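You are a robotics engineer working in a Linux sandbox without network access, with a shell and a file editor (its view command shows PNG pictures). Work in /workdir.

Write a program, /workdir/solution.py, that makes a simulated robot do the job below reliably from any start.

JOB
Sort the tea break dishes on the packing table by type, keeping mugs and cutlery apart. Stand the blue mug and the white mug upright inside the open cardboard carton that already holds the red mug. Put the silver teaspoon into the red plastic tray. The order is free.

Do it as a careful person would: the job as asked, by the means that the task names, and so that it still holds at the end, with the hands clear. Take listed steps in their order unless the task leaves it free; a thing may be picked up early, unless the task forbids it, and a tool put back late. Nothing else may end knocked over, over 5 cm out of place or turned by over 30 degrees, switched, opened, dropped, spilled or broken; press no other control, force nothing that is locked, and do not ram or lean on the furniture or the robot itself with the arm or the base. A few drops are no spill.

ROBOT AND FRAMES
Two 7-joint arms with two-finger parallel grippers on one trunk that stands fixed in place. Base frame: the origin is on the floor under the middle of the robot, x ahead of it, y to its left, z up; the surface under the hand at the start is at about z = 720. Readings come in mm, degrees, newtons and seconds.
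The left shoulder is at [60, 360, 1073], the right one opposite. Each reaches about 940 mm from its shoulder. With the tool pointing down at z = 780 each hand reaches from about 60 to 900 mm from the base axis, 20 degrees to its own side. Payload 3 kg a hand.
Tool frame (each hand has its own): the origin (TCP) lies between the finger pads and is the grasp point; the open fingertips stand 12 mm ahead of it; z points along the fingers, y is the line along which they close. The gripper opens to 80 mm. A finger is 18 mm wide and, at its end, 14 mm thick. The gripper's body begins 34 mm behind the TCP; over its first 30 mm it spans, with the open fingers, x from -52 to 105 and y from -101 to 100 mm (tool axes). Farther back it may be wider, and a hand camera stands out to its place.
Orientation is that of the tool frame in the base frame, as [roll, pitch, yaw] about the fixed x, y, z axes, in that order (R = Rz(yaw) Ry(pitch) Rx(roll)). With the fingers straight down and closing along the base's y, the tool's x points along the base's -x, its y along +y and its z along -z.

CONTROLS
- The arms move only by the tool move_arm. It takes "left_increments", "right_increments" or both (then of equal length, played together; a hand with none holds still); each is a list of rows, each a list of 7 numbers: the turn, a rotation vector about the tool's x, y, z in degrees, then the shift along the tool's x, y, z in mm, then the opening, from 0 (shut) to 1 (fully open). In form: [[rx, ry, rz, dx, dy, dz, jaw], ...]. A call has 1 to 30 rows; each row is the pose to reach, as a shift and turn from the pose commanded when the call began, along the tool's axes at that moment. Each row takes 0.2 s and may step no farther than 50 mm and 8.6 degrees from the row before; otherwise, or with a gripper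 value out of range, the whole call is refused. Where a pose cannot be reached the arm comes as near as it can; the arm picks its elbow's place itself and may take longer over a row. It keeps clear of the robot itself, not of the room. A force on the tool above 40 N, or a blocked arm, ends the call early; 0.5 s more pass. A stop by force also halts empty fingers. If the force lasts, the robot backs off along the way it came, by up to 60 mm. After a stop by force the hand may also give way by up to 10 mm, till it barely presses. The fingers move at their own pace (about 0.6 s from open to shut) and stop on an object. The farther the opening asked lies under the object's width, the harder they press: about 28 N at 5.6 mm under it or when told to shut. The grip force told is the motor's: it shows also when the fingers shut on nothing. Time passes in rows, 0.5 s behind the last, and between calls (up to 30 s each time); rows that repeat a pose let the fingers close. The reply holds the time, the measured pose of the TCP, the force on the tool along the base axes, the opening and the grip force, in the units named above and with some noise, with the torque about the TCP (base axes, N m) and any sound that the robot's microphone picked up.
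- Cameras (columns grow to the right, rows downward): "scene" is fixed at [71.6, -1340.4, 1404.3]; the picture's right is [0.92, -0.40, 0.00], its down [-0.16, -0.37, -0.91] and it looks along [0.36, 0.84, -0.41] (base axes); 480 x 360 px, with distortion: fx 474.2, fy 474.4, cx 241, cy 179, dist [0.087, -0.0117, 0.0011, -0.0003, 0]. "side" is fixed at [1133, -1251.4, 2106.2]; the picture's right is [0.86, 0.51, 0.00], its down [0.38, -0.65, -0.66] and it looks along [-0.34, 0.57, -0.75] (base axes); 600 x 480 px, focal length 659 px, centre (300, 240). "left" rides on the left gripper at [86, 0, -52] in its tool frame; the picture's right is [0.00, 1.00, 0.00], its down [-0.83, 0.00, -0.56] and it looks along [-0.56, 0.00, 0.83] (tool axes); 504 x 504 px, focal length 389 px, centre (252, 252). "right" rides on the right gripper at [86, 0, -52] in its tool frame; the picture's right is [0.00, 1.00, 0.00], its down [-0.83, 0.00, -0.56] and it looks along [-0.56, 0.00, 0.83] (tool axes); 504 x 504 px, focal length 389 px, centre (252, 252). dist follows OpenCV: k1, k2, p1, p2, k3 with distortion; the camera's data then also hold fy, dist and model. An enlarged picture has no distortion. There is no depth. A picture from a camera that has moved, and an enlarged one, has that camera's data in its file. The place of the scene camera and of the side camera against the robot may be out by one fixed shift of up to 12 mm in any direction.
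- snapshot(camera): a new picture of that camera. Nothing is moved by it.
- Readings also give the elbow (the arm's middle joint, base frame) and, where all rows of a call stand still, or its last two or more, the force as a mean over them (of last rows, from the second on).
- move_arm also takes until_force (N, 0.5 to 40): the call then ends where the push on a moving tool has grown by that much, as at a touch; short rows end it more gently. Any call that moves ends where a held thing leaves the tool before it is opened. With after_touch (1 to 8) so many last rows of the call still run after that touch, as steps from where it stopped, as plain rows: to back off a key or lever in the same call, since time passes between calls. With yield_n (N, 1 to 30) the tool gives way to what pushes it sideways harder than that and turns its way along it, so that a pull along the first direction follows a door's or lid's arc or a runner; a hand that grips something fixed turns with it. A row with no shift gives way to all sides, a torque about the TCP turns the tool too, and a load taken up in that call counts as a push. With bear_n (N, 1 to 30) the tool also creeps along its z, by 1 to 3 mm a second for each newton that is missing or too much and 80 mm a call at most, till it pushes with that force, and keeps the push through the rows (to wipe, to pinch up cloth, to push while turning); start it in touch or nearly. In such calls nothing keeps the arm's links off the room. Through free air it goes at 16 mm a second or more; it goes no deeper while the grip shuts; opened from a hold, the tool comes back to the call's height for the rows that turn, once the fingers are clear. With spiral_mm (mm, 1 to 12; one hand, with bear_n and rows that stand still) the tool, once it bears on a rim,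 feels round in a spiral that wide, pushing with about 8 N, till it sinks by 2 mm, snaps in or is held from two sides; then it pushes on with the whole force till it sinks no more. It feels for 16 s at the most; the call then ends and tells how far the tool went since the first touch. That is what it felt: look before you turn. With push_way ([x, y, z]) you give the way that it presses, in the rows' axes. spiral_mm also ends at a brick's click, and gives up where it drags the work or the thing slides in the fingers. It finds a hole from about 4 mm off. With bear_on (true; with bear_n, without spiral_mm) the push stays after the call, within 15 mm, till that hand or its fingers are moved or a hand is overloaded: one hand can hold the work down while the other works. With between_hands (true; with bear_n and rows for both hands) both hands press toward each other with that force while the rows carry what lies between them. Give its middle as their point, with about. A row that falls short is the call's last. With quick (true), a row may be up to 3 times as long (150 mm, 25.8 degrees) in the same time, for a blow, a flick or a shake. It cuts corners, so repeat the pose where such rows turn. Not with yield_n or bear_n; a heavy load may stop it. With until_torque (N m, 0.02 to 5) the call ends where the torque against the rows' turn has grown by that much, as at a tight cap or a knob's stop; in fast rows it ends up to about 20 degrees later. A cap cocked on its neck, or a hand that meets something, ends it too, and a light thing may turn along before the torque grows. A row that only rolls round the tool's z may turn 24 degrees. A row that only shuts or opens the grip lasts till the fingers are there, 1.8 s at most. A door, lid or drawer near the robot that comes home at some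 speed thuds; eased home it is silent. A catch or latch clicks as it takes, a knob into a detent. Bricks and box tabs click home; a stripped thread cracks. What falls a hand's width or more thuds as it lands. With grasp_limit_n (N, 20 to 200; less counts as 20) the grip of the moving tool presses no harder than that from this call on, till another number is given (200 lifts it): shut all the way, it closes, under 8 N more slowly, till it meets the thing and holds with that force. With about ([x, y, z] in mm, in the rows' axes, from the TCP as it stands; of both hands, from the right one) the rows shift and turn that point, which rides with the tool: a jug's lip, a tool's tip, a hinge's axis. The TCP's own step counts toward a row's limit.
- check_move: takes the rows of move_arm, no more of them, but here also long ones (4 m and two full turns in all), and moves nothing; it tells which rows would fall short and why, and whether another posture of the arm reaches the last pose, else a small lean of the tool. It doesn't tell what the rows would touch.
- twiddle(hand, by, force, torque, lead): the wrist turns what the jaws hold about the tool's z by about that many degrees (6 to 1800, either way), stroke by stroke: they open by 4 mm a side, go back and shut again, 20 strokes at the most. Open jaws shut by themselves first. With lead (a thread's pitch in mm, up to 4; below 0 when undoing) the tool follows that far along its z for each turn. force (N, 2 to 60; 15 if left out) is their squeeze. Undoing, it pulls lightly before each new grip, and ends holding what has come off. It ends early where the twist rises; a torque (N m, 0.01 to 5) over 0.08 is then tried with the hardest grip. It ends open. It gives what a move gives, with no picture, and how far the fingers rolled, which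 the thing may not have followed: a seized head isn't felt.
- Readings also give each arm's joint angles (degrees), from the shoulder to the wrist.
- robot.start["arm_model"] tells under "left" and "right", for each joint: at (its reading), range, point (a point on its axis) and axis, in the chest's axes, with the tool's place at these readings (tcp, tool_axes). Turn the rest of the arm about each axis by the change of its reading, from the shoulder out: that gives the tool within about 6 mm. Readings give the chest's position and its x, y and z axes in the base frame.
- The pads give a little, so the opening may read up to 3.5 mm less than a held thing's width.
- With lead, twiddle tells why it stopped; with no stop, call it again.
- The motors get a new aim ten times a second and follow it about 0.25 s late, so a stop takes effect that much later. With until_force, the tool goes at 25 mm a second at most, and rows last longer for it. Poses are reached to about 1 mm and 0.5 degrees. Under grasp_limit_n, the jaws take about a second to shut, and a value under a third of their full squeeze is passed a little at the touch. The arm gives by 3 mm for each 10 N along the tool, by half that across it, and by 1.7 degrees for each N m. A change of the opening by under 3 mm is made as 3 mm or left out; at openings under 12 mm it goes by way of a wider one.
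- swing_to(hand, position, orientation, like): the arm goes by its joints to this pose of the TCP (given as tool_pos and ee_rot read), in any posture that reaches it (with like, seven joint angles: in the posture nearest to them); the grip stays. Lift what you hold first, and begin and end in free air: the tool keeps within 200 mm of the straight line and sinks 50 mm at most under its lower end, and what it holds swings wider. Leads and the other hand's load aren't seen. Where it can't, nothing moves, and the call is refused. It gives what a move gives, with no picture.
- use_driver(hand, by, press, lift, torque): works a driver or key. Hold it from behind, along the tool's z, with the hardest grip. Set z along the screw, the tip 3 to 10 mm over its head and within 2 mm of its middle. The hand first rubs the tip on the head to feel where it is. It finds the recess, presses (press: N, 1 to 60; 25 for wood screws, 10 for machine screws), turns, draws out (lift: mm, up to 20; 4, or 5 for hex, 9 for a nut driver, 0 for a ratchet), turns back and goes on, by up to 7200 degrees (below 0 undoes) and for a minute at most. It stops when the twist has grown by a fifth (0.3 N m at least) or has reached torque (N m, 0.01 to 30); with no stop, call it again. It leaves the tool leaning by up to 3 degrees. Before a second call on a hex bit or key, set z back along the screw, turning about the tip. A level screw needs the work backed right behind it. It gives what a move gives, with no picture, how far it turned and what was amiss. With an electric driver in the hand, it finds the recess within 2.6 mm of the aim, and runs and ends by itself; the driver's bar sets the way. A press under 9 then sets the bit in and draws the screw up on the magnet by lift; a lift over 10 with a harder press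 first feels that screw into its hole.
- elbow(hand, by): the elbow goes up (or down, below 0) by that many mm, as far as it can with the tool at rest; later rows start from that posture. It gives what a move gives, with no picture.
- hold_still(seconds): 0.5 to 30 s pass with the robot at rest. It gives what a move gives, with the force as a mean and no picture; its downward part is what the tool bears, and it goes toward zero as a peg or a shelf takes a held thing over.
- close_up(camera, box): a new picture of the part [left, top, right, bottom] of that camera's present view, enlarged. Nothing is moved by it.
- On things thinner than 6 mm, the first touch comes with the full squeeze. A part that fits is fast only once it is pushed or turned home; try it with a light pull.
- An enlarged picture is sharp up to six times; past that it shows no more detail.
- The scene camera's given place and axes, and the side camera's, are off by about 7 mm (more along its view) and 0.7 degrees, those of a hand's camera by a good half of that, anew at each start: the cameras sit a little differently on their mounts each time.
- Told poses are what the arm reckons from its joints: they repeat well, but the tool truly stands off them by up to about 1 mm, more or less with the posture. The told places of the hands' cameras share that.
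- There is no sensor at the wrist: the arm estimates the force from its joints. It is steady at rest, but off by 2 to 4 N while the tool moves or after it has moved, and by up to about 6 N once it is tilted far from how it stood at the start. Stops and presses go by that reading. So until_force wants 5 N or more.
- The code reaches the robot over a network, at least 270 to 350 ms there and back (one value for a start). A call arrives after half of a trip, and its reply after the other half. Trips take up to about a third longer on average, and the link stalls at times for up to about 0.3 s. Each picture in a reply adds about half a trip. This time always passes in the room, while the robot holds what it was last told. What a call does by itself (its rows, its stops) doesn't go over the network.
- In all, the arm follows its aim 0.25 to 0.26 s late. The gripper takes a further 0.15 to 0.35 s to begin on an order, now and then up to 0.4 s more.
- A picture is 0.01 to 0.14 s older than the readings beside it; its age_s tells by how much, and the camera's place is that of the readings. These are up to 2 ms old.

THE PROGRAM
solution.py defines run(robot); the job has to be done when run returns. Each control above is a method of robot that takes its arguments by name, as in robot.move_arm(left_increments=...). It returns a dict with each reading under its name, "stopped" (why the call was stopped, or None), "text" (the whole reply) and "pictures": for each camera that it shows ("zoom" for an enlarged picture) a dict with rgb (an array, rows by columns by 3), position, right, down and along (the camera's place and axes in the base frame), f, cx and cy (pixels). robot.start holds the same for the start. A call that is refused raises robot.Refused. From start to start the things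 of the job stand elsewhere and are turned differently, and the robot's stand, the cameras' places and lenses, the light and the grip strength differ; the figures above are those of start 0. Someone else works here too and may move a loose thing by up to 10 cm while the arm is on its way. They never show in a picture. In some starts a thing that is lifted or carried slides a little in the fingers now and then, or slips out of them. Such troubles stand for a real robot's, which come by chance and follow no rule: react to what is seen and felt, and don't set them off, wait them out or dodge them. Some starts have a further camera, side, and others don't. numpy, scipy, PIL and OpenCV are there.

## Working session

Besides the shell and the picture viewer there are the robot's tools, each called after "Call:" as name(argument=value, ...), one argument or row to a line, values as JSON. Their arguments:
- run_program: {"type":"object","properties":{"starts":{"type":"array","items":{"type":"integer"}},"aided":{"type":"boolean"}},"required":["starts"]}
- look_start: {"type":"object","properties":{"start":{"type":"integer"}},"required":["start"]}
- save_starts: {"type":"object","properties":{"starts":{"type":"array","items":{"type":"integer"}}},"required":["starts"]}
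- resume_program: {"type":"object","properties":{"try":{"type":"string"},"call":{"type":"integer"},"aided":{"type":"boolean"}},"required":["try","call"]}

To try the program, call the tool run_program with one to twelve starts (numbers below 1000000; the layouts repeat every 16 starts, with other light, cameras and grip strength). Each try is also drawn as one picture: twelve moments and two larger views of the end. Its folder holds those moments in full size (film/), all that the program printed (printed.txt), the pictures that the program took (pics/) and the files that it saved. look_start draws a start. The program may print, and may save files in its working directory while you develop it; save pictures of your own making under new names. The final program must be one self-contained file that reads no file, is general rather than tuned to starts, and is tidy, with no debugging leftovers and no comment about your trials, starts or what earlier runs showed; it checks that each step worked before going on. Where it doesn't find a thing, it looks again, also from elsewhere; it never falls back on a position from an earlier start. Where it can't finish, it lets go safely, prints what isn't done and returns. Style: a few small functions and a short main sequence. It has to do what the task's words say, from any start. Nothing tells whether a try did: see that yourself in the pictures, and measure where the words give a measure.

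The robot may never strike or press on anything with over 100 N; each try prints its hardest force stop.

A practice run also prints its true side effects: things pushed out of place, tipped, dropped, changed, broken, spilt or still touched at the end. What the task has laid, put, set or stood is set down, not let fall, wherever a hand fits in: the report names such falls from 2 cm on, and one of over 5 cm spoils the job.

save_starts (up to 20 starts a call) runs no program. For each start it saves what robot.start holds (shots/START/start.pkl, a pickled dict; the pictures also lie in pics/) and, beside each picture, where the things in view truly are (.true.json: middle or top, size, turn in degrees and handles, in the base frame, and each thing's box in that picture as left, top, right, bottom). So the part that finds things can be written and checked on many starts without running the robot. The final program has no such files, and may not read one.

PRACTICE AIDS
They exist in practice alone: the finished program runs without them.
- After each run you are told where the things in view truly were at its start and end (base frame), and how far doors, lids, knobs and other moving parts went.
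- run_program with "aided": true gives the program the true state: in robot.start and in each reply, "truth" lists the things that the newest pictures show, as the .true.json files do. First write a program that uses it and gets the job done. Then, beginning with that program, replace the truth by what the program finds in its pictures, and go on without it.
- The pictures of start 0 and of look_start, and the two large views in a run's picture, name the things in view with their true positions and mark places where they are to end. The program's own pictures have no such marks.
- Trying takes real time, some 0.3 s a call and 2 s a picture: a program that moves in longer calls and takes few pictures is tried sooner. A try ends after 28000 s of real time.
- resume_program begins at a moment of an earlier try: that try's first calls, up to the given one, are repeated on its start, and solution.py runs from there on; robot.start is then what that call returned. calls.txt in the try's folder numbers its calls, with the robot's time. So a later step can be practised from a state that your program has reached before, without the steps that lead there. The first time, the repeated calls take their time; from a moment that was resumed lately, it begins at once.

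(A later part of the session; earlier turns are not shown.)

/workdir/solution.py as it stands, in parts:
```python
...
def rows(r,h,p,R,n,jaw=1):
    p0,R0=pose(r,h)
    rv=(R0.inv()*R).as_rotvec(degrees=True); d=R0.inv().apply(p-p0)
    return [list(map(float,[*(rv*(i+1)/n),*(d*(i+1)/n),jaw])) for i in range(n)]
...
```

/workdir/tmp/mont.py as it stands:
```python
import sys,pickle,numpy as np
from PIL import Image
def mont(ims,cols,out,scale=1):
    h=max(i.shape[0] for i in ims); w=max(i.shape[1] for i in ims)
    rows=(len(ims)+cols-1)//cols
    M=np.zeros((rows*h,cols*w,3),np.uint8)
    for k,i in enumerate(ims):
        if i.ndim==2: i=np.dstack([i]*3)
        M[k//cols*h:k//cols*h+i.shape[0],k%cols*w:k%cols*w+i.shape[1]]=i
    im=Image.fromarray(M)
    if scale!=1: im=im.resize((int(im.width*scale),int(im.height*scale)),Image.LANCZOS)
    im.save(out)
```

Call:
run_program(
  starts=[9],
  aided=true,
)

```text
start 9: the program ran to its end; ended at 105 s after 42 calls; force stops 0; side effects: none; picture: runs/005_start9/film.png
truly, at the start (base frame, mm): mug middle [384.0, 8.0, 767.0], turned 109.0 degrees; open carton top [570.0, 481.0, 724.0], turned -98.0 degrees; mug middle [538.0, 41.0, 767.0], turned -114.0 degrees; teaspoon middle [350.0, 171.0, 727.0], turned -90.0 degrees; reject tray top [548.0, -452.0, 724.0], turned -34.0 degrees; wide carton second end flap middle [533.0, 220.0, 941.0], turned to 135.3 degrees (shut 0.0, open 120.0); wide carton first long flap middle [383.0, 507.0, 957.0], turned to 120.1 degrees (shut 0.0, open 120.0); shallow carton first long flap middle [780.0, -180.0, 897.0], turned to 160.6 degrees (shut 0.0, open 120.0); wide carton middle [570.0, 481.0, 805.0], turned -98.0 degrees; wide carton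 second long flap middle [791.0, 450.0, 904.0], turned to 170.7 degrees (shut 0.0, open 120.0); reject tray middle [548.0, -452.0, 755.0], turned -34.0 degrees; mug middle [636.0, 575.0, 771.0], turned -90.0 degrees
truly, at the end (base frame, mm): mug middle [384.0, 8.0, 767.0], turned 109.0 degrees; mug middle [538.0, 41.0, 767.0], turned -114.0 degrees; teaspoon middle [350.0, 171.0, 727.0], turned -90.0 degrees; reject tray top [548.0, -452.0, 724.0], turned -34.0 degrees; wide carton second end flap middle [533.0, 220.0, 941.0], turned to 135.3 degrees (shut 0.0, open 120.0); wide carton first long flap middle [383.0, 507.0, 957.0], turned to 120.1 degrees (shut 0.0, open 120.0)
truly, parts that move: wide carton second end flap turns from 0 (shut) to 120 (open) degrees: 135.3 at the start, 135.3 to 135.3 on the way, 135.3 at the end; wide carton first long flap turns from 0 (shut) to 120 (open) degrees: 120.1 at the start, 120.1 to 120.1 on the way, 120.1 at the end; shallow carton first long flap turns from 0 (shut) to 120 (open) degrees: 160.6 at the start, 160.6 to 160.6 on the way, 160.6 at the end; wide carton second long flap turns from 0 (shut) to 120 (open) degrees: 170.7 at the start, 170.7 to 170.7 on the way, 170.7 at the end
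 24) 57.0 [300.2, -99.8, 1150.6] [-68.1, 59.5, 135.3, 138.8, -37.1, 91.2, -5.8] [204.0, -563.0, 1283.9] None
('right', 7) 59.3 [300.6, -100.8, 900.2] [-63.2, 50.2, 100.5, 158.7, -64.6, 57.0, 1.8] [238.0, -531.7, 1287.0] None
('right', 4) 61.9 [299.9, -99.4, 900.0] [-81.7, 29.9, 103.6, 171.6, -43.8, 8.3, -25.7] [159.9, -488.1, 1356.9] None
('right', 7) 64.3 [301.2, -99.5, 1150.3] [-91.2, 64.0, 140.2, 153.5, -26.4, 61.5, -20.4] [106.9, -617.0, 1269.1] None
('right', 14) 68.0 [450.4, -350.4, 1150.4] [-125.9, 43.0, 139.0, 135.6, -27.1, 80.5, 26.2] [3.9, -528.9, 1346.9] None
elbow 69.6 [450.5, -350.0, 1150.3] [-106.5, 57.9, 129.6, 133.7, -40.9, 91.2, 39.4] [52.9, -608.0, 1285.1] None
('right', 1) 70.8 [449.5, -349.9, 1149.0] [-106.8, 57.9, 129.7, 134.0, -40.8, 91.0, 39.8] [50.8, -607.8, 1286.0] None
('right', 2) 72.1 [450.1, -349.3, 1100.6] [-107.1, 58.7, 125.0, 139.3, -44.2, 86.0, 40.2] [52.0, -614.2, 1278.2] None
('right', 4) 73.8 [450.6, -351.7, 950.6] [-104.9, 55.2, 105.0, 150.8, -59.8, 66.8, 44.1] [72.9, -620.1, 1270.9] None
('right', 8) 77.1 [451.1, -149.8, 1148.8] [-81.3, 42.7, 125.1, 126.9, -34.3, 82.5, 57.8] [154.0, -527.0, 1337.9] None
('right', 6) 79.3 [449.6, -350.7, 1150.2] [-102.4, 62.1, 128.5, 133.0, -43.9, 94.9, 42.2] [68.0, -623.1, 1265.9] None
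('swing', [60, -20, -60, 120, -20, 70, 0]) 86.0 [450.4, -300.0, 1150.0] [50.6, -36.8, -33.7, 135.6, -20.2, 77.0, 27.1] [9.8, -493.0, 1367.0] None
('right', 1) 87.1 [449.0, -299.5, 1140.2] [50.5, -36.8, -34.3, 136.9, -19.9, 75.7, 26.9] [9.8, -493.0, 1367.0] None
('right', 5) 89.0 [450.4, -301.3, 950.5] [53.4, -21.1, -47.2, 154.2, -22.9, 43.0, 25.4] [72.0, -445.0, 1388.0] None
('right', 5) 90.9 [449.2, -299.3, 1149.0] [50.6, -37.2, -33.7, 136.1, -20.4, 76.8, 27.5] [9.0, -495.0, 1366.0] None
('right', 8) 93.5 [449.8, 1.1, 1150.1] [64.6, -5.7, -21.0, 113.0, -1.9, 72.6, 44.3] [106.1, -332.1, 1395.2] None
('swing', [-50, -20, 50, 120, 20, 70, 0]) 97.5 [450.2, -300.1, 1150.0] [-38.9, -39.4, 37.9, 135.4, 23.5, 78.5, -12.7] [-25.0, -226.0, 1358.0] None
('right', 1) 98.6 [448.9, -299.9, 1139.8] [-38.5, -39.4, 38.2, 136.8, 23.8, 77.0, -12.7] [-26.0, -225.9, 1358.0] None
('right', 5) 100.4 [449.1, -300.8, 950.3] [-42.6, -24.1, 54.0, 153.9, 27.6, 44.8, -11.5] [42.9, -253.1, 1380.9] None
('right', 5) 102.3 [450.6, -300.1, 1150.4] [-38.5, -39.3, 37.5, 135.4, 23.5, 78.3, -13.1] [-25.9, -226.9, 1358.9] None
('right', 8) 104.8 [449.9, -0.1, 1149.3] [-44.7, -30.6, 73.6, 111.7, 29.7, 79.5, 20.7] [14.9, -205.1, 1357.0] None
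```

```bash
cd /workdir; head -20 runs/005_start9/printed.txt; python3 -c "
import sys; sys.path.insert(0,'tmp')
from mont import *
log,p=pickle.load(open('runs/005_start9/log.pkl','rb'))
mont([v[0]['rgb'] for v in p.values()],2,'tmp/a.png')"
```

```text
start 0.0 [565.8, -171.1, 984.7] [15.2, 4.7, 5.3, 126.4, -0.6, 48.9, 20.9] [162.0, -324.0, 1380.8] None
('both', 6) 2.0 [565.8, -171.4, 1200.0] [14.7, -4.3, 5.5, 104.6, 0.4, 79.6, 20.1] [114.0, -338.0, 1393.9] None
('both', 3) 4.2 [451.2, -150.1, 1199.4] [17.6, -21.4, 8.9, 121.9, 3.3, 79.2, 25.2] [19.0, -359.9, 1396.8] None
('left', 15) 8.8 [451.3, -150.1, 1199.5] [17.6, -21.4, 8.9, 121.9, 3.3, 79.2, 25.3] [18.1, -359.9, 1397.1] None
('right', 1) 10.7 [449.1, -149.4, 1200.5] [17.6, -21.7, 9.0, 122.0, 3.4, 79.4, 25.4] [17.0, -360.0, 1397.0] None
('right', 13) 14.8 [450.0, -150.0, 1200.2] [30.4, -21.2, -1.7, 121.9, -0.7, 79.5, -61.1] [29.0, -380.9, 1396.9] None
('right', 22) 20.6 [449.7, -150.1, 1199.9] [8.8, -22.4, 16.2, 122.0, 6.2, 79.6, 82.9] [10.0, -344.1, 1395.2] None
('right', 9) 23.9 [450.6, -150.3, 1200.3] [-45.3, -43.5, 52.9, 119.4, 33.3, 90.6, 118.9] [-21.0, -185.0, 1336.9] None
('right', 18) 28.9 [449.1, -149.7, 1199.5] [-19.4, -28.9, 38.2, 121.7, 17.6, 81.8, 12.3] [-14.0, -280.0, 1381.0] None
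('left', 15) 32.9 [449.4, -149.7, 1199.5] [-19.4, -28.9, 38.3, 121.7, 17.6, 81.8, 12.5] [-13.0, -280.2, 1381.2] None
('right', 6) 35.0 [450.2, -350.0, 1150.5] [-24.3, -33.1, 21.1, 136.8, 12.0, 74.7, -9.8] [-26.0, -288.0, 1379.9] None
('right', 9) 37.8 [451.6, 0.4, 1148.8] [-21.3, -10.5, 59.9, 112.6, 9.7, 73.4, 35.8] [70.1, -287.1, 1390.9] None
('right', 5) 39.6 [449.4, 199.9, 1148.7] [16.1, 35.5, 58.0, 72.7, -29.8, 87.5, 70.2] [251.0, -232.0, 1305.0] None
('right', 9) 42.3 [450.0, 199.3, 1151.0] [11.7, 39.6, 66.8, 72.9, -36.0, 89.0, 12.9] [266.0, -240.0, 1296.0] None
('right', 14) 46.0 [448.0, -349.7, 1147.4] [-107.5, 57.6, 129.6, 134.3, -40.1, 90.5, 39.2] [48.9, -607.0, 1287.2] None
('right', 1) 47.1 [450.2, -349.6, 1150.1] [-107.3, 57.1, 129.9, 133.8, -40.3, 90.7, 39.1] [50.0, -605.1, 1288.8] None
('right', 13) 50.2 [331.8, -153.4, 1149.7] [-122.1, 41.6, 163.8, 143.3, -11.1, 77.5, 119.1] [-0.0, -499.8, 1362.0] None
('right', 7) 51.3 [332.4, -152.6, 1137.1] [-121.8, 41.4, 163.1, 144.9, -11.1, 75.6, 119.3] [2.1, -500.0, 1362.1] None
('right', 24) 57.0 [300.2, -99.8, 1150.6] [-68.1, 59.5, 135.3, 138.8, -37.1, 91.2, -5.8] [204.0, -563.0, 1283.9] None
('right', 7) 59.3 [300.6, -100.8, 900.2] [-63.2, 50.2, 100.5, 158.7, -64.6, 57.0, 1.8] [238.0, -531.7, 1287.0] None
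```

View /workdir/tmp/a.png

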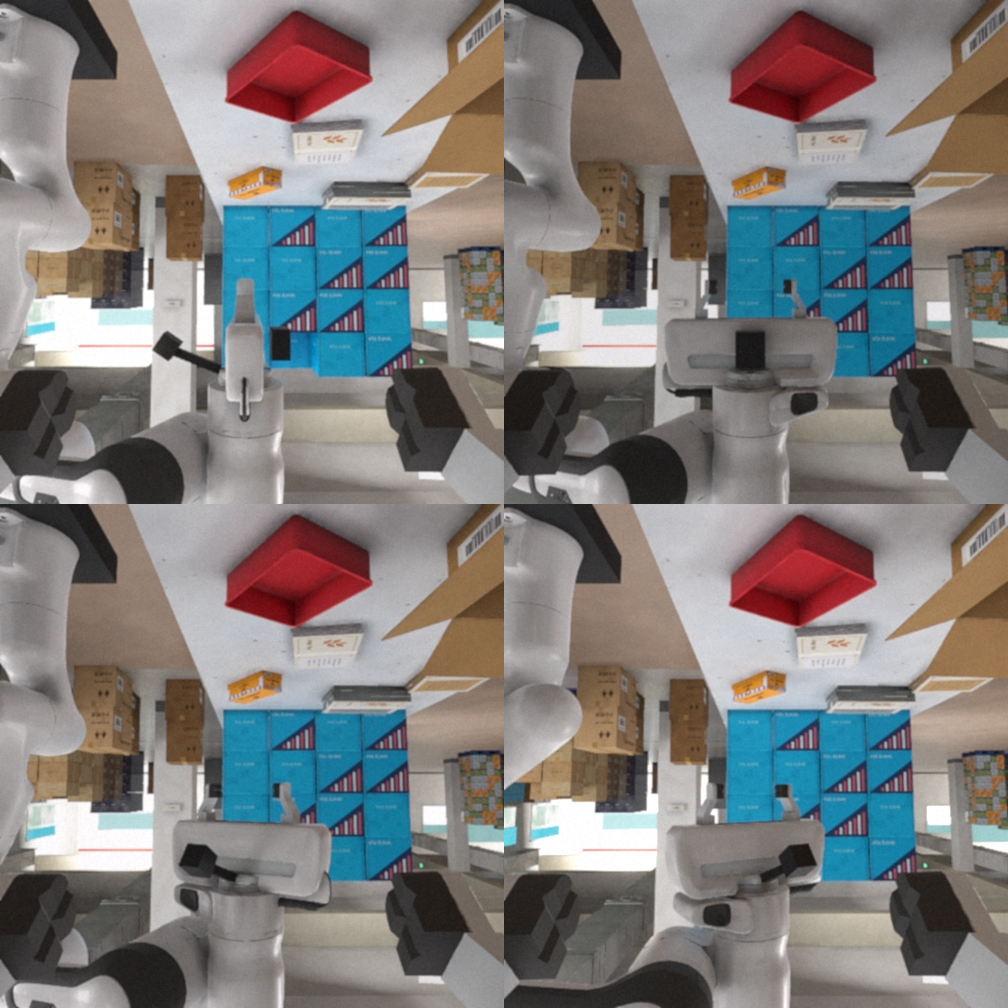

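```bash
cd /workdir; cat > tmp/kin.py <<'E'
import numpy as np,pickle
from scipy.spatial.transform import Rotation as Rot
log,p=pickle.load(open('runs/005_start9/log.pkl','rb'))
st=log[0][1]
class Arm:
    def __init__(s,m,chest):
        s.at=np.radians(m['at']); s.pt=np.array(m['point'])+chest; s.ax=np.array(m['axis']); s.ax/=np.linalg.norm(s.ax,axis=1)[:,None]
        s.tcp=np.array(m['tcp'])+chest; s.R=np.array(m['tool_axes']).T; s.rng=np.radians(m['range'])
    def fk(s,q):
        R=np.eye(3); t=np.zeros(3); P=[];A=[]
        for i in range(7):
            P.append(R@s.pt[i]+t); A.append(R@s.ax[i])
            r=Rot.from_rotvec(s.ax[i]*(q[i]-s.at[i])).as_matrix()
            t=t+R@(s.pt[i]-r@s.pt[i]); R=R@r
        return R@s.tcp+t,R@s.R,np.array(P),np.array(A)
    def step(s,q,p,R,W):
        for it in range(3):
            p0,R0,P,A=s.fk(q)
            J=np.r_[np.cross(A,p0-P).T/1000,A.T]
            e=np.r_[(p-p0)/1000,Rot.from_matrix(R@R0.T).as_rotvec()]
            q=q+W*(J.T@np.linalg.solve((J*W)@J.T+1e-5*np.eye(6),e))
        return q
arm=Arm(st['arm_model']['right'],np.array(st['chest position']))
prev=st
for k,r in log[1:]:
    q=np.radians(r['right_joint angles']); p,R,_,_=arm.fk(q)
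    if k[0] in('right','both'):
        q0=np.radians(prev['right_joint angles']); p0,R0,_,_=arm.fk(q0)
        rv=Rot.from_matrix(R0.T@R).as_rotvec(); qq=q0
        for i in range(1,21):
            qq=arm.step(qq,p0+(p-p0)*i/20,R0@Rot.from_rotvec(rv*i/20).as_matrix(),np.ones(7))
        print(np.round(p-r['right_tool_pos'],1),np.round(np.degrees(q-q0)).astype(int),'err',np.round(np.degrees(q-qq)).astype(int),'elb',np.round(np.linalg.norm(arm.fk(qq)[2][3]-arm.fk(q)[2][3])), round(r['t']-prev['t']-0.2*k[1],1))
    prev=r
E
python3 tmp/kin.py
```

```text
[-0.  -0.3 -0.2] [ -1  -9   0 -22   1  31  -1] err [0 0 0 0 0 0 0] elb 0.0 0.8
[0.3 0.1 0.2] [  3 -17   3  17   3   0   5] err [0 0 0 0 0 0 0] elb 0.0 1.6
[ 0.3 -0.3  0.2] [0 0 0 0 0 0 0] err [0 0 0 0 0 0 0] elb 0.0 1.7
[-0.3  0.2 -0.4] [ 13   0 -11   0  -4   0 -86] err [-1  0  0  0  0  0  0] elb 1.0 1.5
[ 0.2 -0.5  0.2] [-22  -1  18   0   7   0 144] err [ 1  0 -1  0  0  0  0] elb 2.0 1.4
[ 0.1  0.4 -0.2] [-54 -21  37  -3  27  11  36] err [-44 -20  29  -2  24  10 -21] elb 154.0 1.5
[ 0.6 -0.4  0.3] [  26   15  -15    2  -16   -9 -107] err [-1  0  1  0  0  0  0] elb 3.0 1.4
[ 0.1 -0.4 -0.2] [ -5  -4 -17  15  -6  -7 -22] err [0 0 0 0 0 0 0] elb 1.0 0.9
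[-0.4  0.2 -0.2] [  3  23  39 -24  -2  -1  46] err [0 0 0 0 0 0 0] elb 1.0 1.0
[ 0.8 -0.2  0.4] [ 37  46  -2 -40 -40  14  34] err [ 0  0  1  0 -1  0  0] elb 2.0 0.8
[ 0.4  0.2 -0.1] [ -4   4   9   0  -6   1 -57] err [ 0  0 -1  0  1  0  0] elb 2.0 0.9
[ 0.2 -0.2 -0.6] [-119   18   63   61   -4    2   26] err [ 2  2 -1  0 -2  2  2] elb 15.0 0.9
[-0.2  0.2  0.1] [ 0 -1  0  0  0  0  0] err [0 0 0 0 0 0 0] elb 0.0 0.9
[ 0.6 -0.1  0.1] [-15 -16  34   9  29 -13  80] err [-7 -2  5  0  4 -1 -4] elb 28.0 0.5
[-0.   0.6  0.4] [ 0  0 -1  2  0 -2  0] err [0 0 0 0 0 0 0] elb 1.0 -0.3
[ 0.  -0.1  0.3] [  54   18  -28   -6  -26   16 -125] err [10  7 -5 -1 -7  6  7] elb 60.0 0.9
[0.2 0.3 0. ] [  5  -9 -35  20 -27 -34   8] err [0 1 0 0 0 0 0] elb 3.0 0.9
[0.5 0.  0.2] [-19 -20   3  13  21 -49 -28] err [ -6 -30  15   5  39 -27 -24] elb 179.0 1.8
[ 0.5 -0.2  0.4] [ -9  34  37 -18  17  53   5] err [0 0 0 0 0 0 0] elb 2.0 1.0
[ 0.2  0.1 -0.4] [-35 -21  -1 -18  -1  19  47] err [0 0 0 0 0 0 0] elb 1.0 0.9
[-0.2  0.6  0.1] [0 0 0 0 0 0 0] err [0 0 0 0 0 0 0] elb 1.0 1.0
[-0.1 -0.  -0.3] [ 0  1 -5  5 -3 -5  0] err [0 0 0 0 0 0 0] elb 1.0 0.9
[ 0.4 -0.   0. ] [  2  -3 -20  11 -16 -19   4] err [0 0 0 0 0 0 0] elb 2.0 0.9
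[-0.1 -0.1 -0.2] [ 24 -12  20 -24  25  16  14] err [0 0 0 0 0 0 0] elb 3.0 1.7
[0.2 0.1 0.1] [-21  19   3   6 -10  12 -16] err [0 0 0 0 0 0 0] elb 1.0 1.0
[ 0.5  0.  -0. ] [ 0  0 -1  1  0 -1  0] err [0 0 0 0 0 0 0] elb 0.0 0.9
[0.6 0.1 0.2] [  3  16 -13  17  -3 -33  -2] err [0 0 0 0 0 0 0] elb 1.0 0.9
[-0.2 -0.5 -0.5] [ -3 -16  14 -18   3  34   2] err [0 0 0 0 0 0 0] elb 0.0 0.9
[-0.1 -0.5 -0.4] [ 14  32  13 -23  18  -4  17] err [-2  0  2  0  0  0  0] elb 1.0 1.0
[0.6 0.1 0.2] [ 0  0  0  1  0 -1  0] err [0 0 0 0 0 0 0] elb 1.0 0.9
[ 0.2 -0.3  0. ] [ -4  15  16  17   4 -32   1] err [0 0 0 0 0 0 0] elb 0.0 0.8
[-0.1  0.1  0.2] [  4 -15 -16 -19  -4  34  -2] err [0 0 0 0 0 0 0] elb 1.0 0.9
[-0.3  0.1 -0.3] [ -6   9  36 -24   6   1  34] err [0 0 0 0 0 0 0] elb 1.0 0.9
```

```bash
cd /workdir; cat > tmp/data.py <<'E'
import pickle,glob,numpy as np,sys
sys.path.insert(0,'/workdir/tmp'); sys.path.insert(0,'/workdir')
from mont import mont
def load(s):
    f=glob.glob(f'/workdir/runs/00[34]_start{s}/log.pkl')[0]
    log,p=pickle.load(open(f,'rb'))
    T={}
    for r in log:
        for t in (r.get('truth') or []):
            if 'centre' not in t: continue
            T[(t['name'],tuple(t['centre']))]=t
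    out={}
    mugs=[t for t in T.values() if t['name']=='mug']
    for t in T.values():
        if t['name']!='mug': out[t['name']]=t
    for t in mugs:
        if t['centre'][2]>769: out['red']=t
    m=sorted([t for t in mugs if t['centre'][2]<769],key=lambda t:t['centre'][0])
    out['blue'],out['white']=m
    return log,p,out
E
cat > tmp/look1.py <<'E'
from data import *
import cv2
def proj(p,P):
    d=P-p['position']; z=d@p['along']
    return np.stack([p['cx']+p['f']*(d@p['right'])/z,p['cy']+p['f']*(d@p['down'])/z],-1)
def rect(p,c,z,half,res,yaw=0):
    a=np.arange(-half,half,res); U,V=np.meshgrid(a,a); cs,sn=np.cos(np.radians(yaw)),np.sin(np.radians(yaw))
    P=np.stack([c[0]+U*cs-V*sn,c[1]+U*sn+V*cs,U*0+z],-1); uv=proj(p,P).astype(np.float32)-0.5
    return cv2.remap(p['rgb'],uv[...,0],uv[...,1],cv2.INTER_CUBIC)
if __name__=='__main__':
    ims=[]
    for s in range(8):
        log,p,T=load(s)
        for k in ('R1','R2','R3'): ims.append(rect(p[k],T['white']['centre'],815,90,1,T['white']['yaw']))
        ims.append(rect(p['R2'],T['blue']['centre'],815,90,1,T['blue']['yaw']))
        for k in ('R1','R2','R3','L3'): ims.append(rect(p[k],T['teaspoon']['centre'],727,90,1,T['teaspoon']['yaw']))
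    for i in ims: cv2.drawMarker(i,(90,90),(255,0,255),cv2.MARKER_CROSS,5)
    mont(ims,8,'tmp/a.png')
E
python3 tmp/look1.py
```

```text
(no output)
```

View /workdir/tmp/a.png

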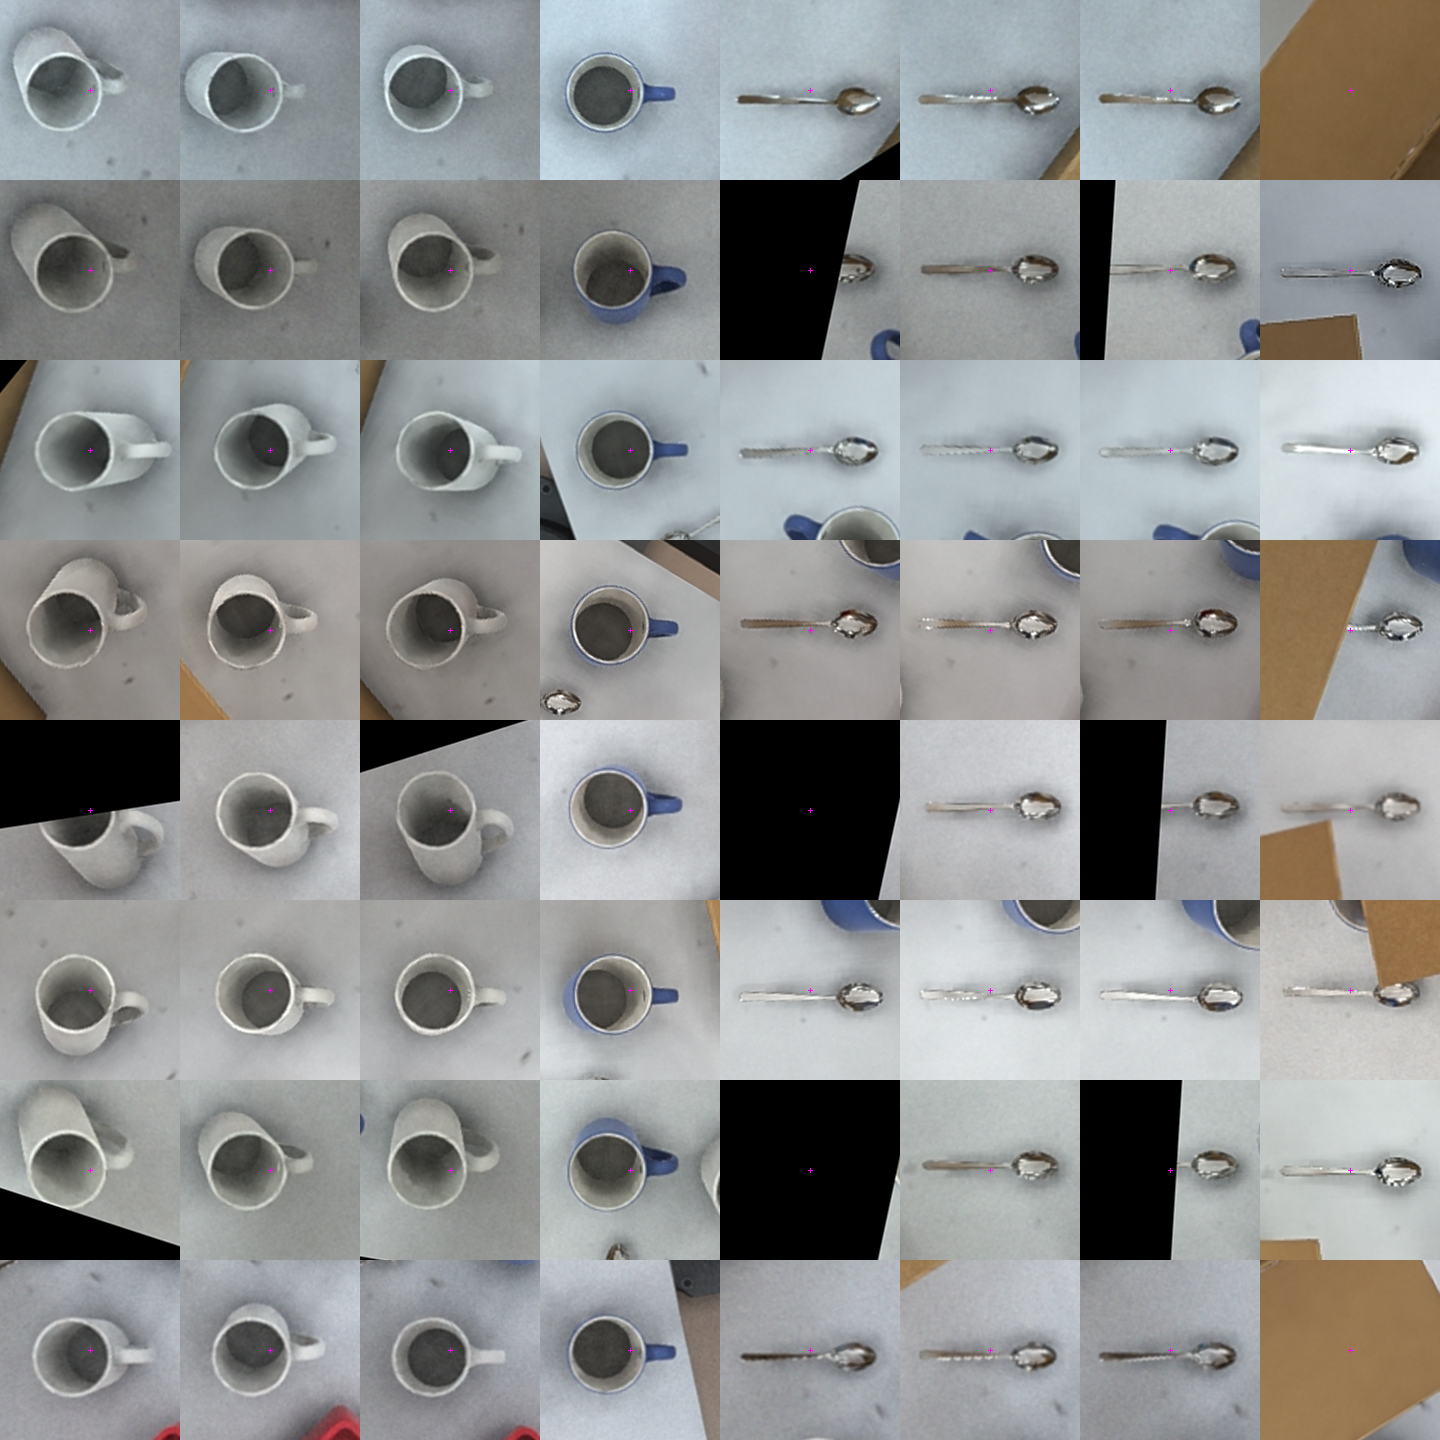

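```bash
cd /workdir; cat > tmp/look2.py <<'E'
from data import *
import cv2
from scipy.spatial.transform import Rotation as Rot
ims=[]
for s in range(16):
    log,p,T=load(s)
    st=log[0]
    for h in 'LR':
        hand={'L':'left','R':'right'}[h]
        R=Rot.from_euler('xyz',st[hand+'_ee_rot'],degrees=True).as_matrix(); c=st['pictures'][hand]
        m=np.max([p[h+k]['rgb'] for k in '123'],0)
        if s<4: ims.append(cv2.resize(np.hstack([m[330:470,:130],m[330:470,-130:]]),None,fx=2.5,fy=2.5))
        if s<6: print(s,h,np.round(R.T@(c['position']-st[hand+'_tool_pos']),1),np.round(R.T@c['along'],3),c['f'],c['cx'],c['cy'],'dist' in c)
mont(ims,2,'tmp/a.png',0.8)
E
python3 tmp/look2.py
```

```text
0 L [ 85.5   0.8 -52.7] [-0.562 -0.     0.827] 388.8 252.0 252.0 False
0 R [ 87.4   0.9 -51. ] [-0.562  0.     0.827] 388.8 252.0 252.0 False
1 L [ 86.4   0.9 -52.5] [-0.562 -0.001  0.827] 388.8 252.0 252.0 False
1 R [ 87.5  -0.1 -51.4] [-0.561 -0.001  0.828] 388.8 252.0 252.0 False
2 L [ 87.1  -0.8 -52.3] [-0.563  0.     0.826] 388.8 252.0 252.0 False
2 R [ 85.5  -0.9 -51.4] [-0.563  0.001  0.826] 388.8 252.0 252.0 False
3 L [ 87.5  -0.1 -52.4] [-0.562 -0.001  0.827] 388.8 252.0 252.0 False
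3 R [ 86.   -1.4 -51. ] [-0.562  0.     0.827] 388.8 252.0 252.0 False
4 L [ 85.5  -0.8 -52.4] [-0.562  0.001  0.827] 388.8 252.0 252.0 False
4 R [ 85.3   0.9 -51.4] [-0.562  0.     0.827] 388.8 252.0 252.0 False
5 L [ 86.9   0.3 -52.6] [-0.563  0.     0.826] 388.8 252.0 252.0 False
5 R [ 87.2  -0.4 -51.5] [-0.563  0.     0.827] 388.8 252.0 252.0 False
```

View /workdir/tmp/a.png

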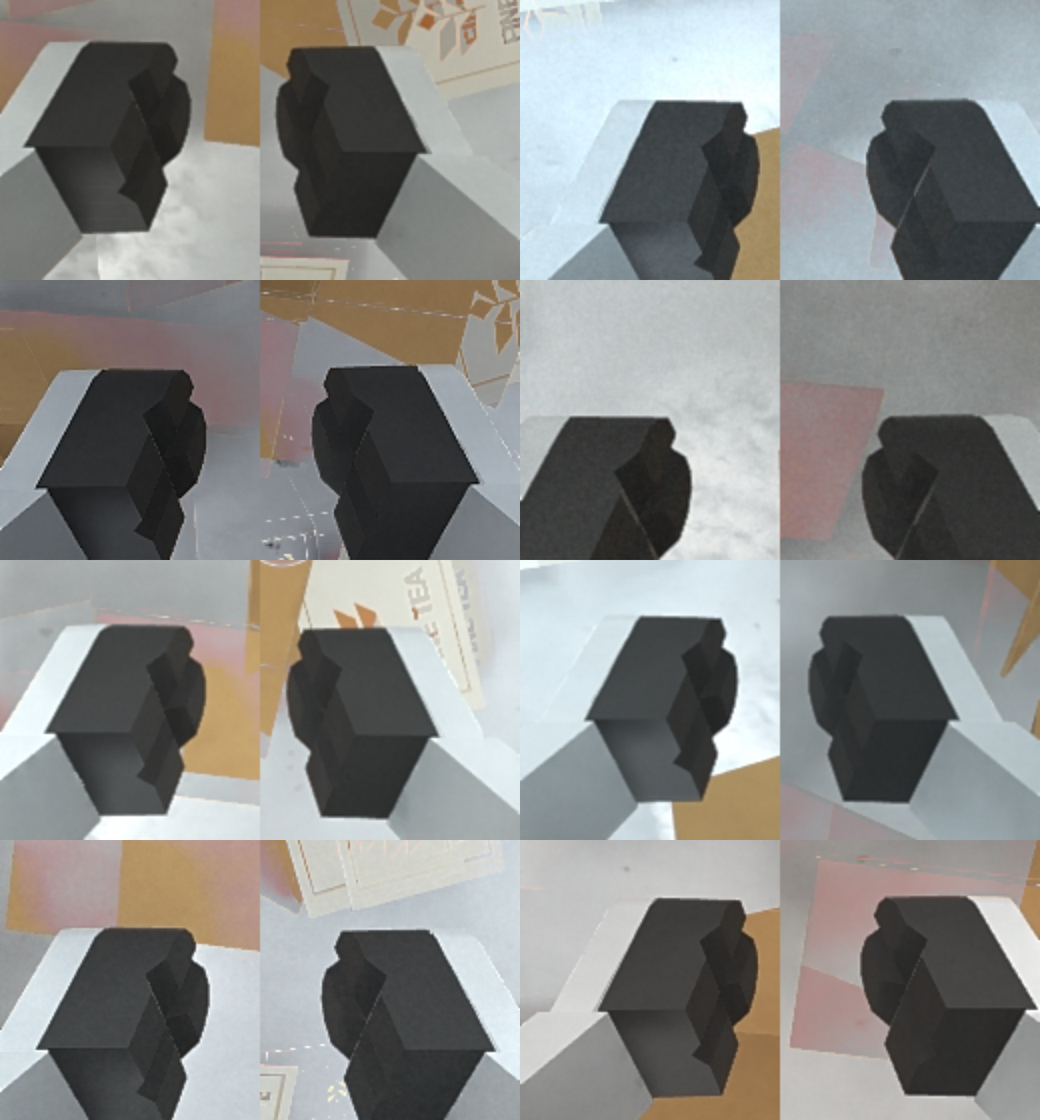

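```bash
cd /workdir; mkdir -p src; cat > tmp/rim1.py <<'E'
from data import *
import cv2
from look1 import proj
from scipy import ndimage as ndi
from scipy.optimize import least_squares
from scipy.spatial.transform import Rotation as Rot
def plan(p,xs,ys,z):
    P=np.stack([*np.meshgrid(xs,ys,indexing='ij'),np.full((len(xs),len(ys)),z)],-1); uv=(proj(p,P)-0.5).astype(np.float32)
    ok=(uv>2).all(-1)&(uv<501).all(-1)
    return cv2.remap(p['rgb'],uv[...,0],uv[...,1],cv2.INTER_LINEAR,borderMode=cv2.BORDER_REPLICATE).astype(np.float32),ok
def rimscore(p,xs,ys,res,eps=0.01):
    im,ok=plan(p,xs,ys,815); g=np.log(im.mean(2)+10)
    gx,gy=[ndi.gaussian_filter(g,1.2/res,order=o)/res for o in((1,0),(0,1))]
    n=np.hypot(gx,gy)+eps; gx=gx/n*ok; gy=gy/n*ok
    a=np.arange(-int(45/res),int(45/res)+1)*res; X,Y=np.meshgrid(a,a,indexing='ij'); r=np.hypot(X,Y)+1e-6
    k=np.exp(-(r-34)**2/2)-np.exp(-(r-39)**2/2); k/=np.abs(k).sum()
    return cv2.filter2D(gx,-1,k*X/r)+cv2.filter2D(gy,-1,k*Y/r)
def axis(t): 
    y=np.radians(t['yaw']); return np.array(t['centre'][:2])-19*np.array([np.cos(y),np.sin(y)])
def pads(p,h):
    m=np.max([p[h+k]['rgb'].max(2) for k in '123'],0).astype(np.float32); m=cv2.GaussianBlur(m,(0,0),0.8)
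    out=[]
    for side in (m[300:,:180],m[300:,::-1][:,:180]):
        thr=cv2.threshold(side.astype(np.uint8),0,1,cv2.THRESH_OTSU)[0]
        dark=np.percentile(side,5); thr=dark*0.6+0.4*np.median(side[:25])
        lab,n=ndi.label(ndi.binary_opening(side<thr,np.ones((5,5))))
        b=lab==1+np.argmax(np.bincount(lab.ravel())[1:])
        v,u=np.nonzero(b); ui=u.max()+1
        top=np.median([np.argmax(b[:,c]) for c in range(ui-32,ui-14)])+300
        out.append((ui,top))
    return out[0][0],504-out[1][0],out[0][1],out[1][1]
if __name__=='__main__':
  res=1.5; xs=np.arange(150,950,res); ys=np.arange(-600,700,res); rows=[]
  for s in range(16):
    log,p,T=load(s); line=f'{s:2d} '
    obs={'L':[],'R':[]}
    for k in ('L1','L2','L3','R1','R2','R3'):
        S=rimscore(p[k],xs,ys,res); line+=f'|{k} '
        for c in ('blue','white','red'):
            if c not in T: continue
            a=axis(T[c]); i,j=int((a[0]-xs[0])/res),int((a[1]-ys[0])/res)
            w=S[i-12:i+13,j-12:j+13]; di,dj=np.unravel_index(w.argmax(),w.shape)
            line+=f'{w.max()*100:2.0f} '
            if w.max()>.42: obs[k[0]].append((k,np.r_[a,819 if c=='red' else 815],proj(p[k],np.array([xs[i-12+di],ys[j-12+dj],815]))))
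            S[i-12:i+13,j-12:j+13]=0
        line+=f'f{S.max()*100:2.0f}'
    print(line)
    for h in 'LR':
        rows.append((s,h,pads(p,h),obs[h]))
  pickle.dump(rows,open('tmp/obs.pkl','wb'))
  print(np.array([r[2] for r in rows]).T)
E
python3 tmp/rim1.py
```

```text
 0 |L1  0  0 88 f20|L2  0  0 88 f22|L3 54 73 84 f18|R1 57 66  0 f19|R2 57 66  0 f18|R3 57 70  0 f20
 1 |L1 54 38 80 f16|L2  8  0 78 f17|L3 57 48 78 f18|R1 66 47  0 f18|R2 74 48  0 f25|R3 72 49  0 f21
 2 |L1  0  4 f87|L2  0  2 f89|L3 45 14 f86|R1 53 63 f16|R2 48 63 f16|R3 44 58 f19
 3 |L1  0  4 82 f23|L2  0  0 84 f22|L3 55  7 82 f18|R1 53 52  0 f21|R2 58 53  0 f17|R3 53 58  0 f19
 4 |L1  3 40 83 f19|L2  0 29 85 f21|L3 44 57 67 f20|R1 62 36  0 f18|R2 61 57  0 f20|R3 55 53  0 f17
 5 |L1  6  0 f84|L2  3  0 f82|L3 14 60 f81|R1 71 57 f16|R2 73 59 f16|R3 66 62 f17
 6 |L1 50 34 76 f21|L2 35 44 73 f18|L3 60 46 61 f18|R1 55 59  0 f20|R2 67 60  0 f18|R3 54 61  0 f18
 7 |L1  0  0 79 f19|L2  0  0 78 f18|L3 48 43 80 f20|R1 71 65  0 f17|R2 68 64  0 f20|R3 57 74  0 f20
 8 |L1 33 38 79 f18|L2 15 37 80 f21|L3 50 47 81 f22|R1 50 54  0 f17|R2 69 45  0 f18|R3 66 48  0 f19
 9 |L1 36 39 85 f18|L2 33 39 86 f26|L3 49 45 47 f19|R1 47 31  0 f18|R2 64 64  0 f18|R3 54 56  0 f18
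10 |L1  0  3 72 f19|L2  0  0 71 f20|L3  0  4 67 f20|R1 63 47  0 f17|R2 54 52  0 f20|R3 55 54  0 f20
11 |L1  0  6 f87|L2  0  5 f87|L3 45  7 f86|R1 73 54 f17|R2 60 41 f19|R3 68 48 f17
12 |L1  0  0 f77|L2  0  0 f78|L3 29  2 f73|R1 62 40 f19|R2 55 36 f20|R3 54 52 f20
13 |L1  0  0 75 f23|L2  0  0 78 f22|L3  5  6 77 f22|R1 62 56  0 f15|R2 59 45 23 f19|R3 53 56  0 f17
14 |L1 15  6 88 f20|L2  0  6 91 f20|L3 47 10 90 f17|R1 59 56  0 f19|R2 72 52  0 f22|R3 60 61  0 f19
15 |L1 37  8 79 f19|L2  0 10 80 f20|L3 62 43 74 f18|R1 57 52  0 f15|R2 53 68  0 f19|R3 48 67  0 f16
[[ 95.  120.  103.   85.  102.  109.  104.  119.   94.   90.   88.   97.
   96.  107.  110.  110.  107.   63.   76.  115.   78.   89.   99.   94.
   84.   99.   86.  100.  107.   95.   93.  115. ]
 [382.  418.  400.  415.  387.  389.  405.  415.  396.  403.  391.  407.
  415.  412.  421.  401.  403.  381.  387.  408.  407.  392.  384.  401.
  413.  428.  408.  401.  380.  403.  415.  397. ]
 [352.  381.  375.  399.  363.  359.  374.  360.  368.  371.  374.  389.
  385.  362.  376.  391.  373.  393.  371.  365.  386.  393.  361.  363.
  388.  382.  374.  368.  370.  385.  386.  364. ]
 [354.  381.  374.  399.  365.  358.  376.  359.  370.  371.  376.  387.5
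  384.  362.  375.  388.  374.  391.  369.  361.  387.  392.  361.  364.
  388.  382.  377.  371.  370.  384.  387.  362. ]]
```

```bash
cd /workdir; cat > tmp/cal1.py <<'E'
from data import *
from look1 import proj
from scipy.optimize import least_squares
from scipy.spatial.transform import Rotation as Rot
rows=pickle.load(open('tmp/obs.pkl','rb'))
P={s:load(s)[1] for s in range(16)}
def corr(p,pad,g,use=True):
    if not use: return p
    uL,uR,vL,vR=pad; f=p['f']
    d=f*g[0]/(uR-uL); X=d*((uL+uR)/2-252)/f; Y=(d+g[3])*((vL+vR)/2-252)/f
    roll=np.arctan2(vR-vL,uR-uL+46)
    A=np.array([p['right'],p['down'],p['along']])
    A=Rot.from_rotvec([0,0,roll*g[4]]).as_matrix()@A
    seen=np.array([X,Y,d]); nominal=np.array([g[5],g[1],g[2]])
    A0=np.array([p['right'],p['down'],p['along']])
    q=dict(p); q['position']=p['position']+nominal@A0-seen@A; q['right'],q['down'],q['along']=A
    return q
def res(g,use=True):
    out=[]
    for s,h,pad,obs in rows:
        for k,X,uv in obs:
            p=corr(P[s][k],pad,g,use); out.append((proj(p,X)-uv)*((X-p['position'])@p['along'])/p['f'])
    return np.array(out)
r=res(None,False); print('raw',r.mean(0),r.std(0),np.abs(r).max(0))
for rl in (0,1):
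    full=lambda x:[80,x[0],x[1],0,rl,x[2]]
    o=least_squares(lambda x:res(full(x)).ravel(),[32,100,0]); r=res(full(o.x)); print(o.x,r.std(0),np.abs(r).max(0))
pads=np.array([r[2] for r in rows]); print(pads.mean(0),pads.std(0))
E
python3 tmp/cal1.py
```

```text
raw [0.9688717  0.61812333] [3.83010813 3.04136993] [11.90707923  6.64516142]
[ 33.20117392 102.06991603   0.64527829] [2.6403283  2.87085959] [8.39344771 8.0682121 ]
[ 32.82552611 102.32517012   0.56901911] [2.55620922 2.91761893] [8.36708863 8.44462742]
[ 97.78125  402.03125  375.03125  374.984375] [12.72235821 12.35031471 11.75128816 11.47448554]
```

```bash
cd /workdir; cat > tmp/col1.py <<'E'
from data import *
import cv2
def balance(rgb):
    im=rgb.astype(np.float32)+1; px=im[::4,::4].reshape(-1,3)
    grey=px[(px.min(1)>0.72*px.max(1))]
    grey=grey[grey.sum(1)>np.percentile(grey.sum(1),50)]
    return im/np.median(grey,0)
ims=[]
for s in range(16):
    log,p,T=load(s)
    for k in ('L3','R2'):
        im=cv2.GaussianBlur(balance(p[k]['rgb']),(0,0),0.7); h,sa,v=cv2.split(cv2.cvtColor(im,cv2.COLOR_RGB2HSV))
        brown=(h>20)&(h<50)&(sa>0.36); red=((h>335)|(h<14))&(sa>0.5); blue=(h>200)&(h<250)&(sa>0.3)
        o=(np.clip(v*160,0,255)[...,None]*np.ones(3)).astype(np.uint8); o[brown]=(0,200,0); o[red]=(255,0,0); o[blue]=(0,0,255)
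        pc=lambda a,m:np.round(np.percentile(a[m],[2,50,98]),2) if m.any() else ''
        if s%2==0: print(s,k,pc(h,brown).round(),pc(sa,brown),np.round(pc((h+60)%360-60,red)),pc(sa,red),pc(h,blue).round(),pc(sa,blue))
        ims.append(o)
mont(ims,8,'tmp/a.png',0.4)
E
python3 tmp/col1.py
```

```text
0 L3 [29. 31. 33.] [0.42 0.51 0.57] [-13.  -3.  13.] [0.5  0.57 0.89] [221. 223. 227.] [0.31 0.45 0.55]
0 R2 [30. 32. 34.] [0.41 0.48 0.53] [-5. -3. -2.] [0.56 0.71 0.88] [221. 224. 228.] [0.31 0.43 0.49]
2 L3 [30. 32. 34.] [0.42 0.49 0.54] [-13.   8.  13.] [0.52 0.8  0.87] [221. 223. 225.] [0.31 0.43 0.5 ]
2 R2 [30. 32. 34.] [0.42 0.49 0.54] [-4. -3. -2.] [0.53 0.72 0.84] [222. 224. 225.] [0.31 0.45 0.48]
4 L3 [29. 31. 34.] [0.42 0.5  0.55] [-14.  -3.  13.] [0.51 0.66 0.9 ] [223. 225. 227.] [0.3  0.36 0.46]
4 R2 [30. 33. 35.] [0.42 0.48 0.54] [-4. -3. -1.] [0.57 0.7  0.88] [223. 225. 228.] [0.31 0.42 0.46]
6 L3 [30. 32. 35.] [0.42 0.5  0.54] [-12.  -3.  11.] [0.52 0.71 0.9 ] [222. 224. 226.] [0.3  0.42 0.49]
6 R2 [30. 33. 35.] [0.41 0.48 0.54] [-4. -3. -1.] [0.61 0.7  0.89] [222. 225. 230.] [0.31 0.43 0.51]
8 L3 [29. 32. 35.] [0.42 0.49 0.55] [-13.  -3.  10.] [0.52 0.71 0.9 ] [220. 224. 226.] [0.3  0.43 0.51]
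8 R2 [31. 33. 35.] [0.42 0.48 0.53] [-4. -2. -2.] [0.59 0.74 0.88] [222. 223. 225.] [0.31 0.41 0.49]Traceback (most recent call last):
  File "/workdir/tmp/col1.py", line 16, in <module>
    if s%2==0: print(s,k,pc(h,brown).round(),pc(sa,brown),np.round(pc((h+60)%360-60,red)),pc(sa,red),pc(h,blue).round(),pc(sa,blue))
                                                                                                     ^^^^^^^^^^^^^^^^
AttributeError: 'str' object has no attribute 'round'. Did you mean: 'count'?
```

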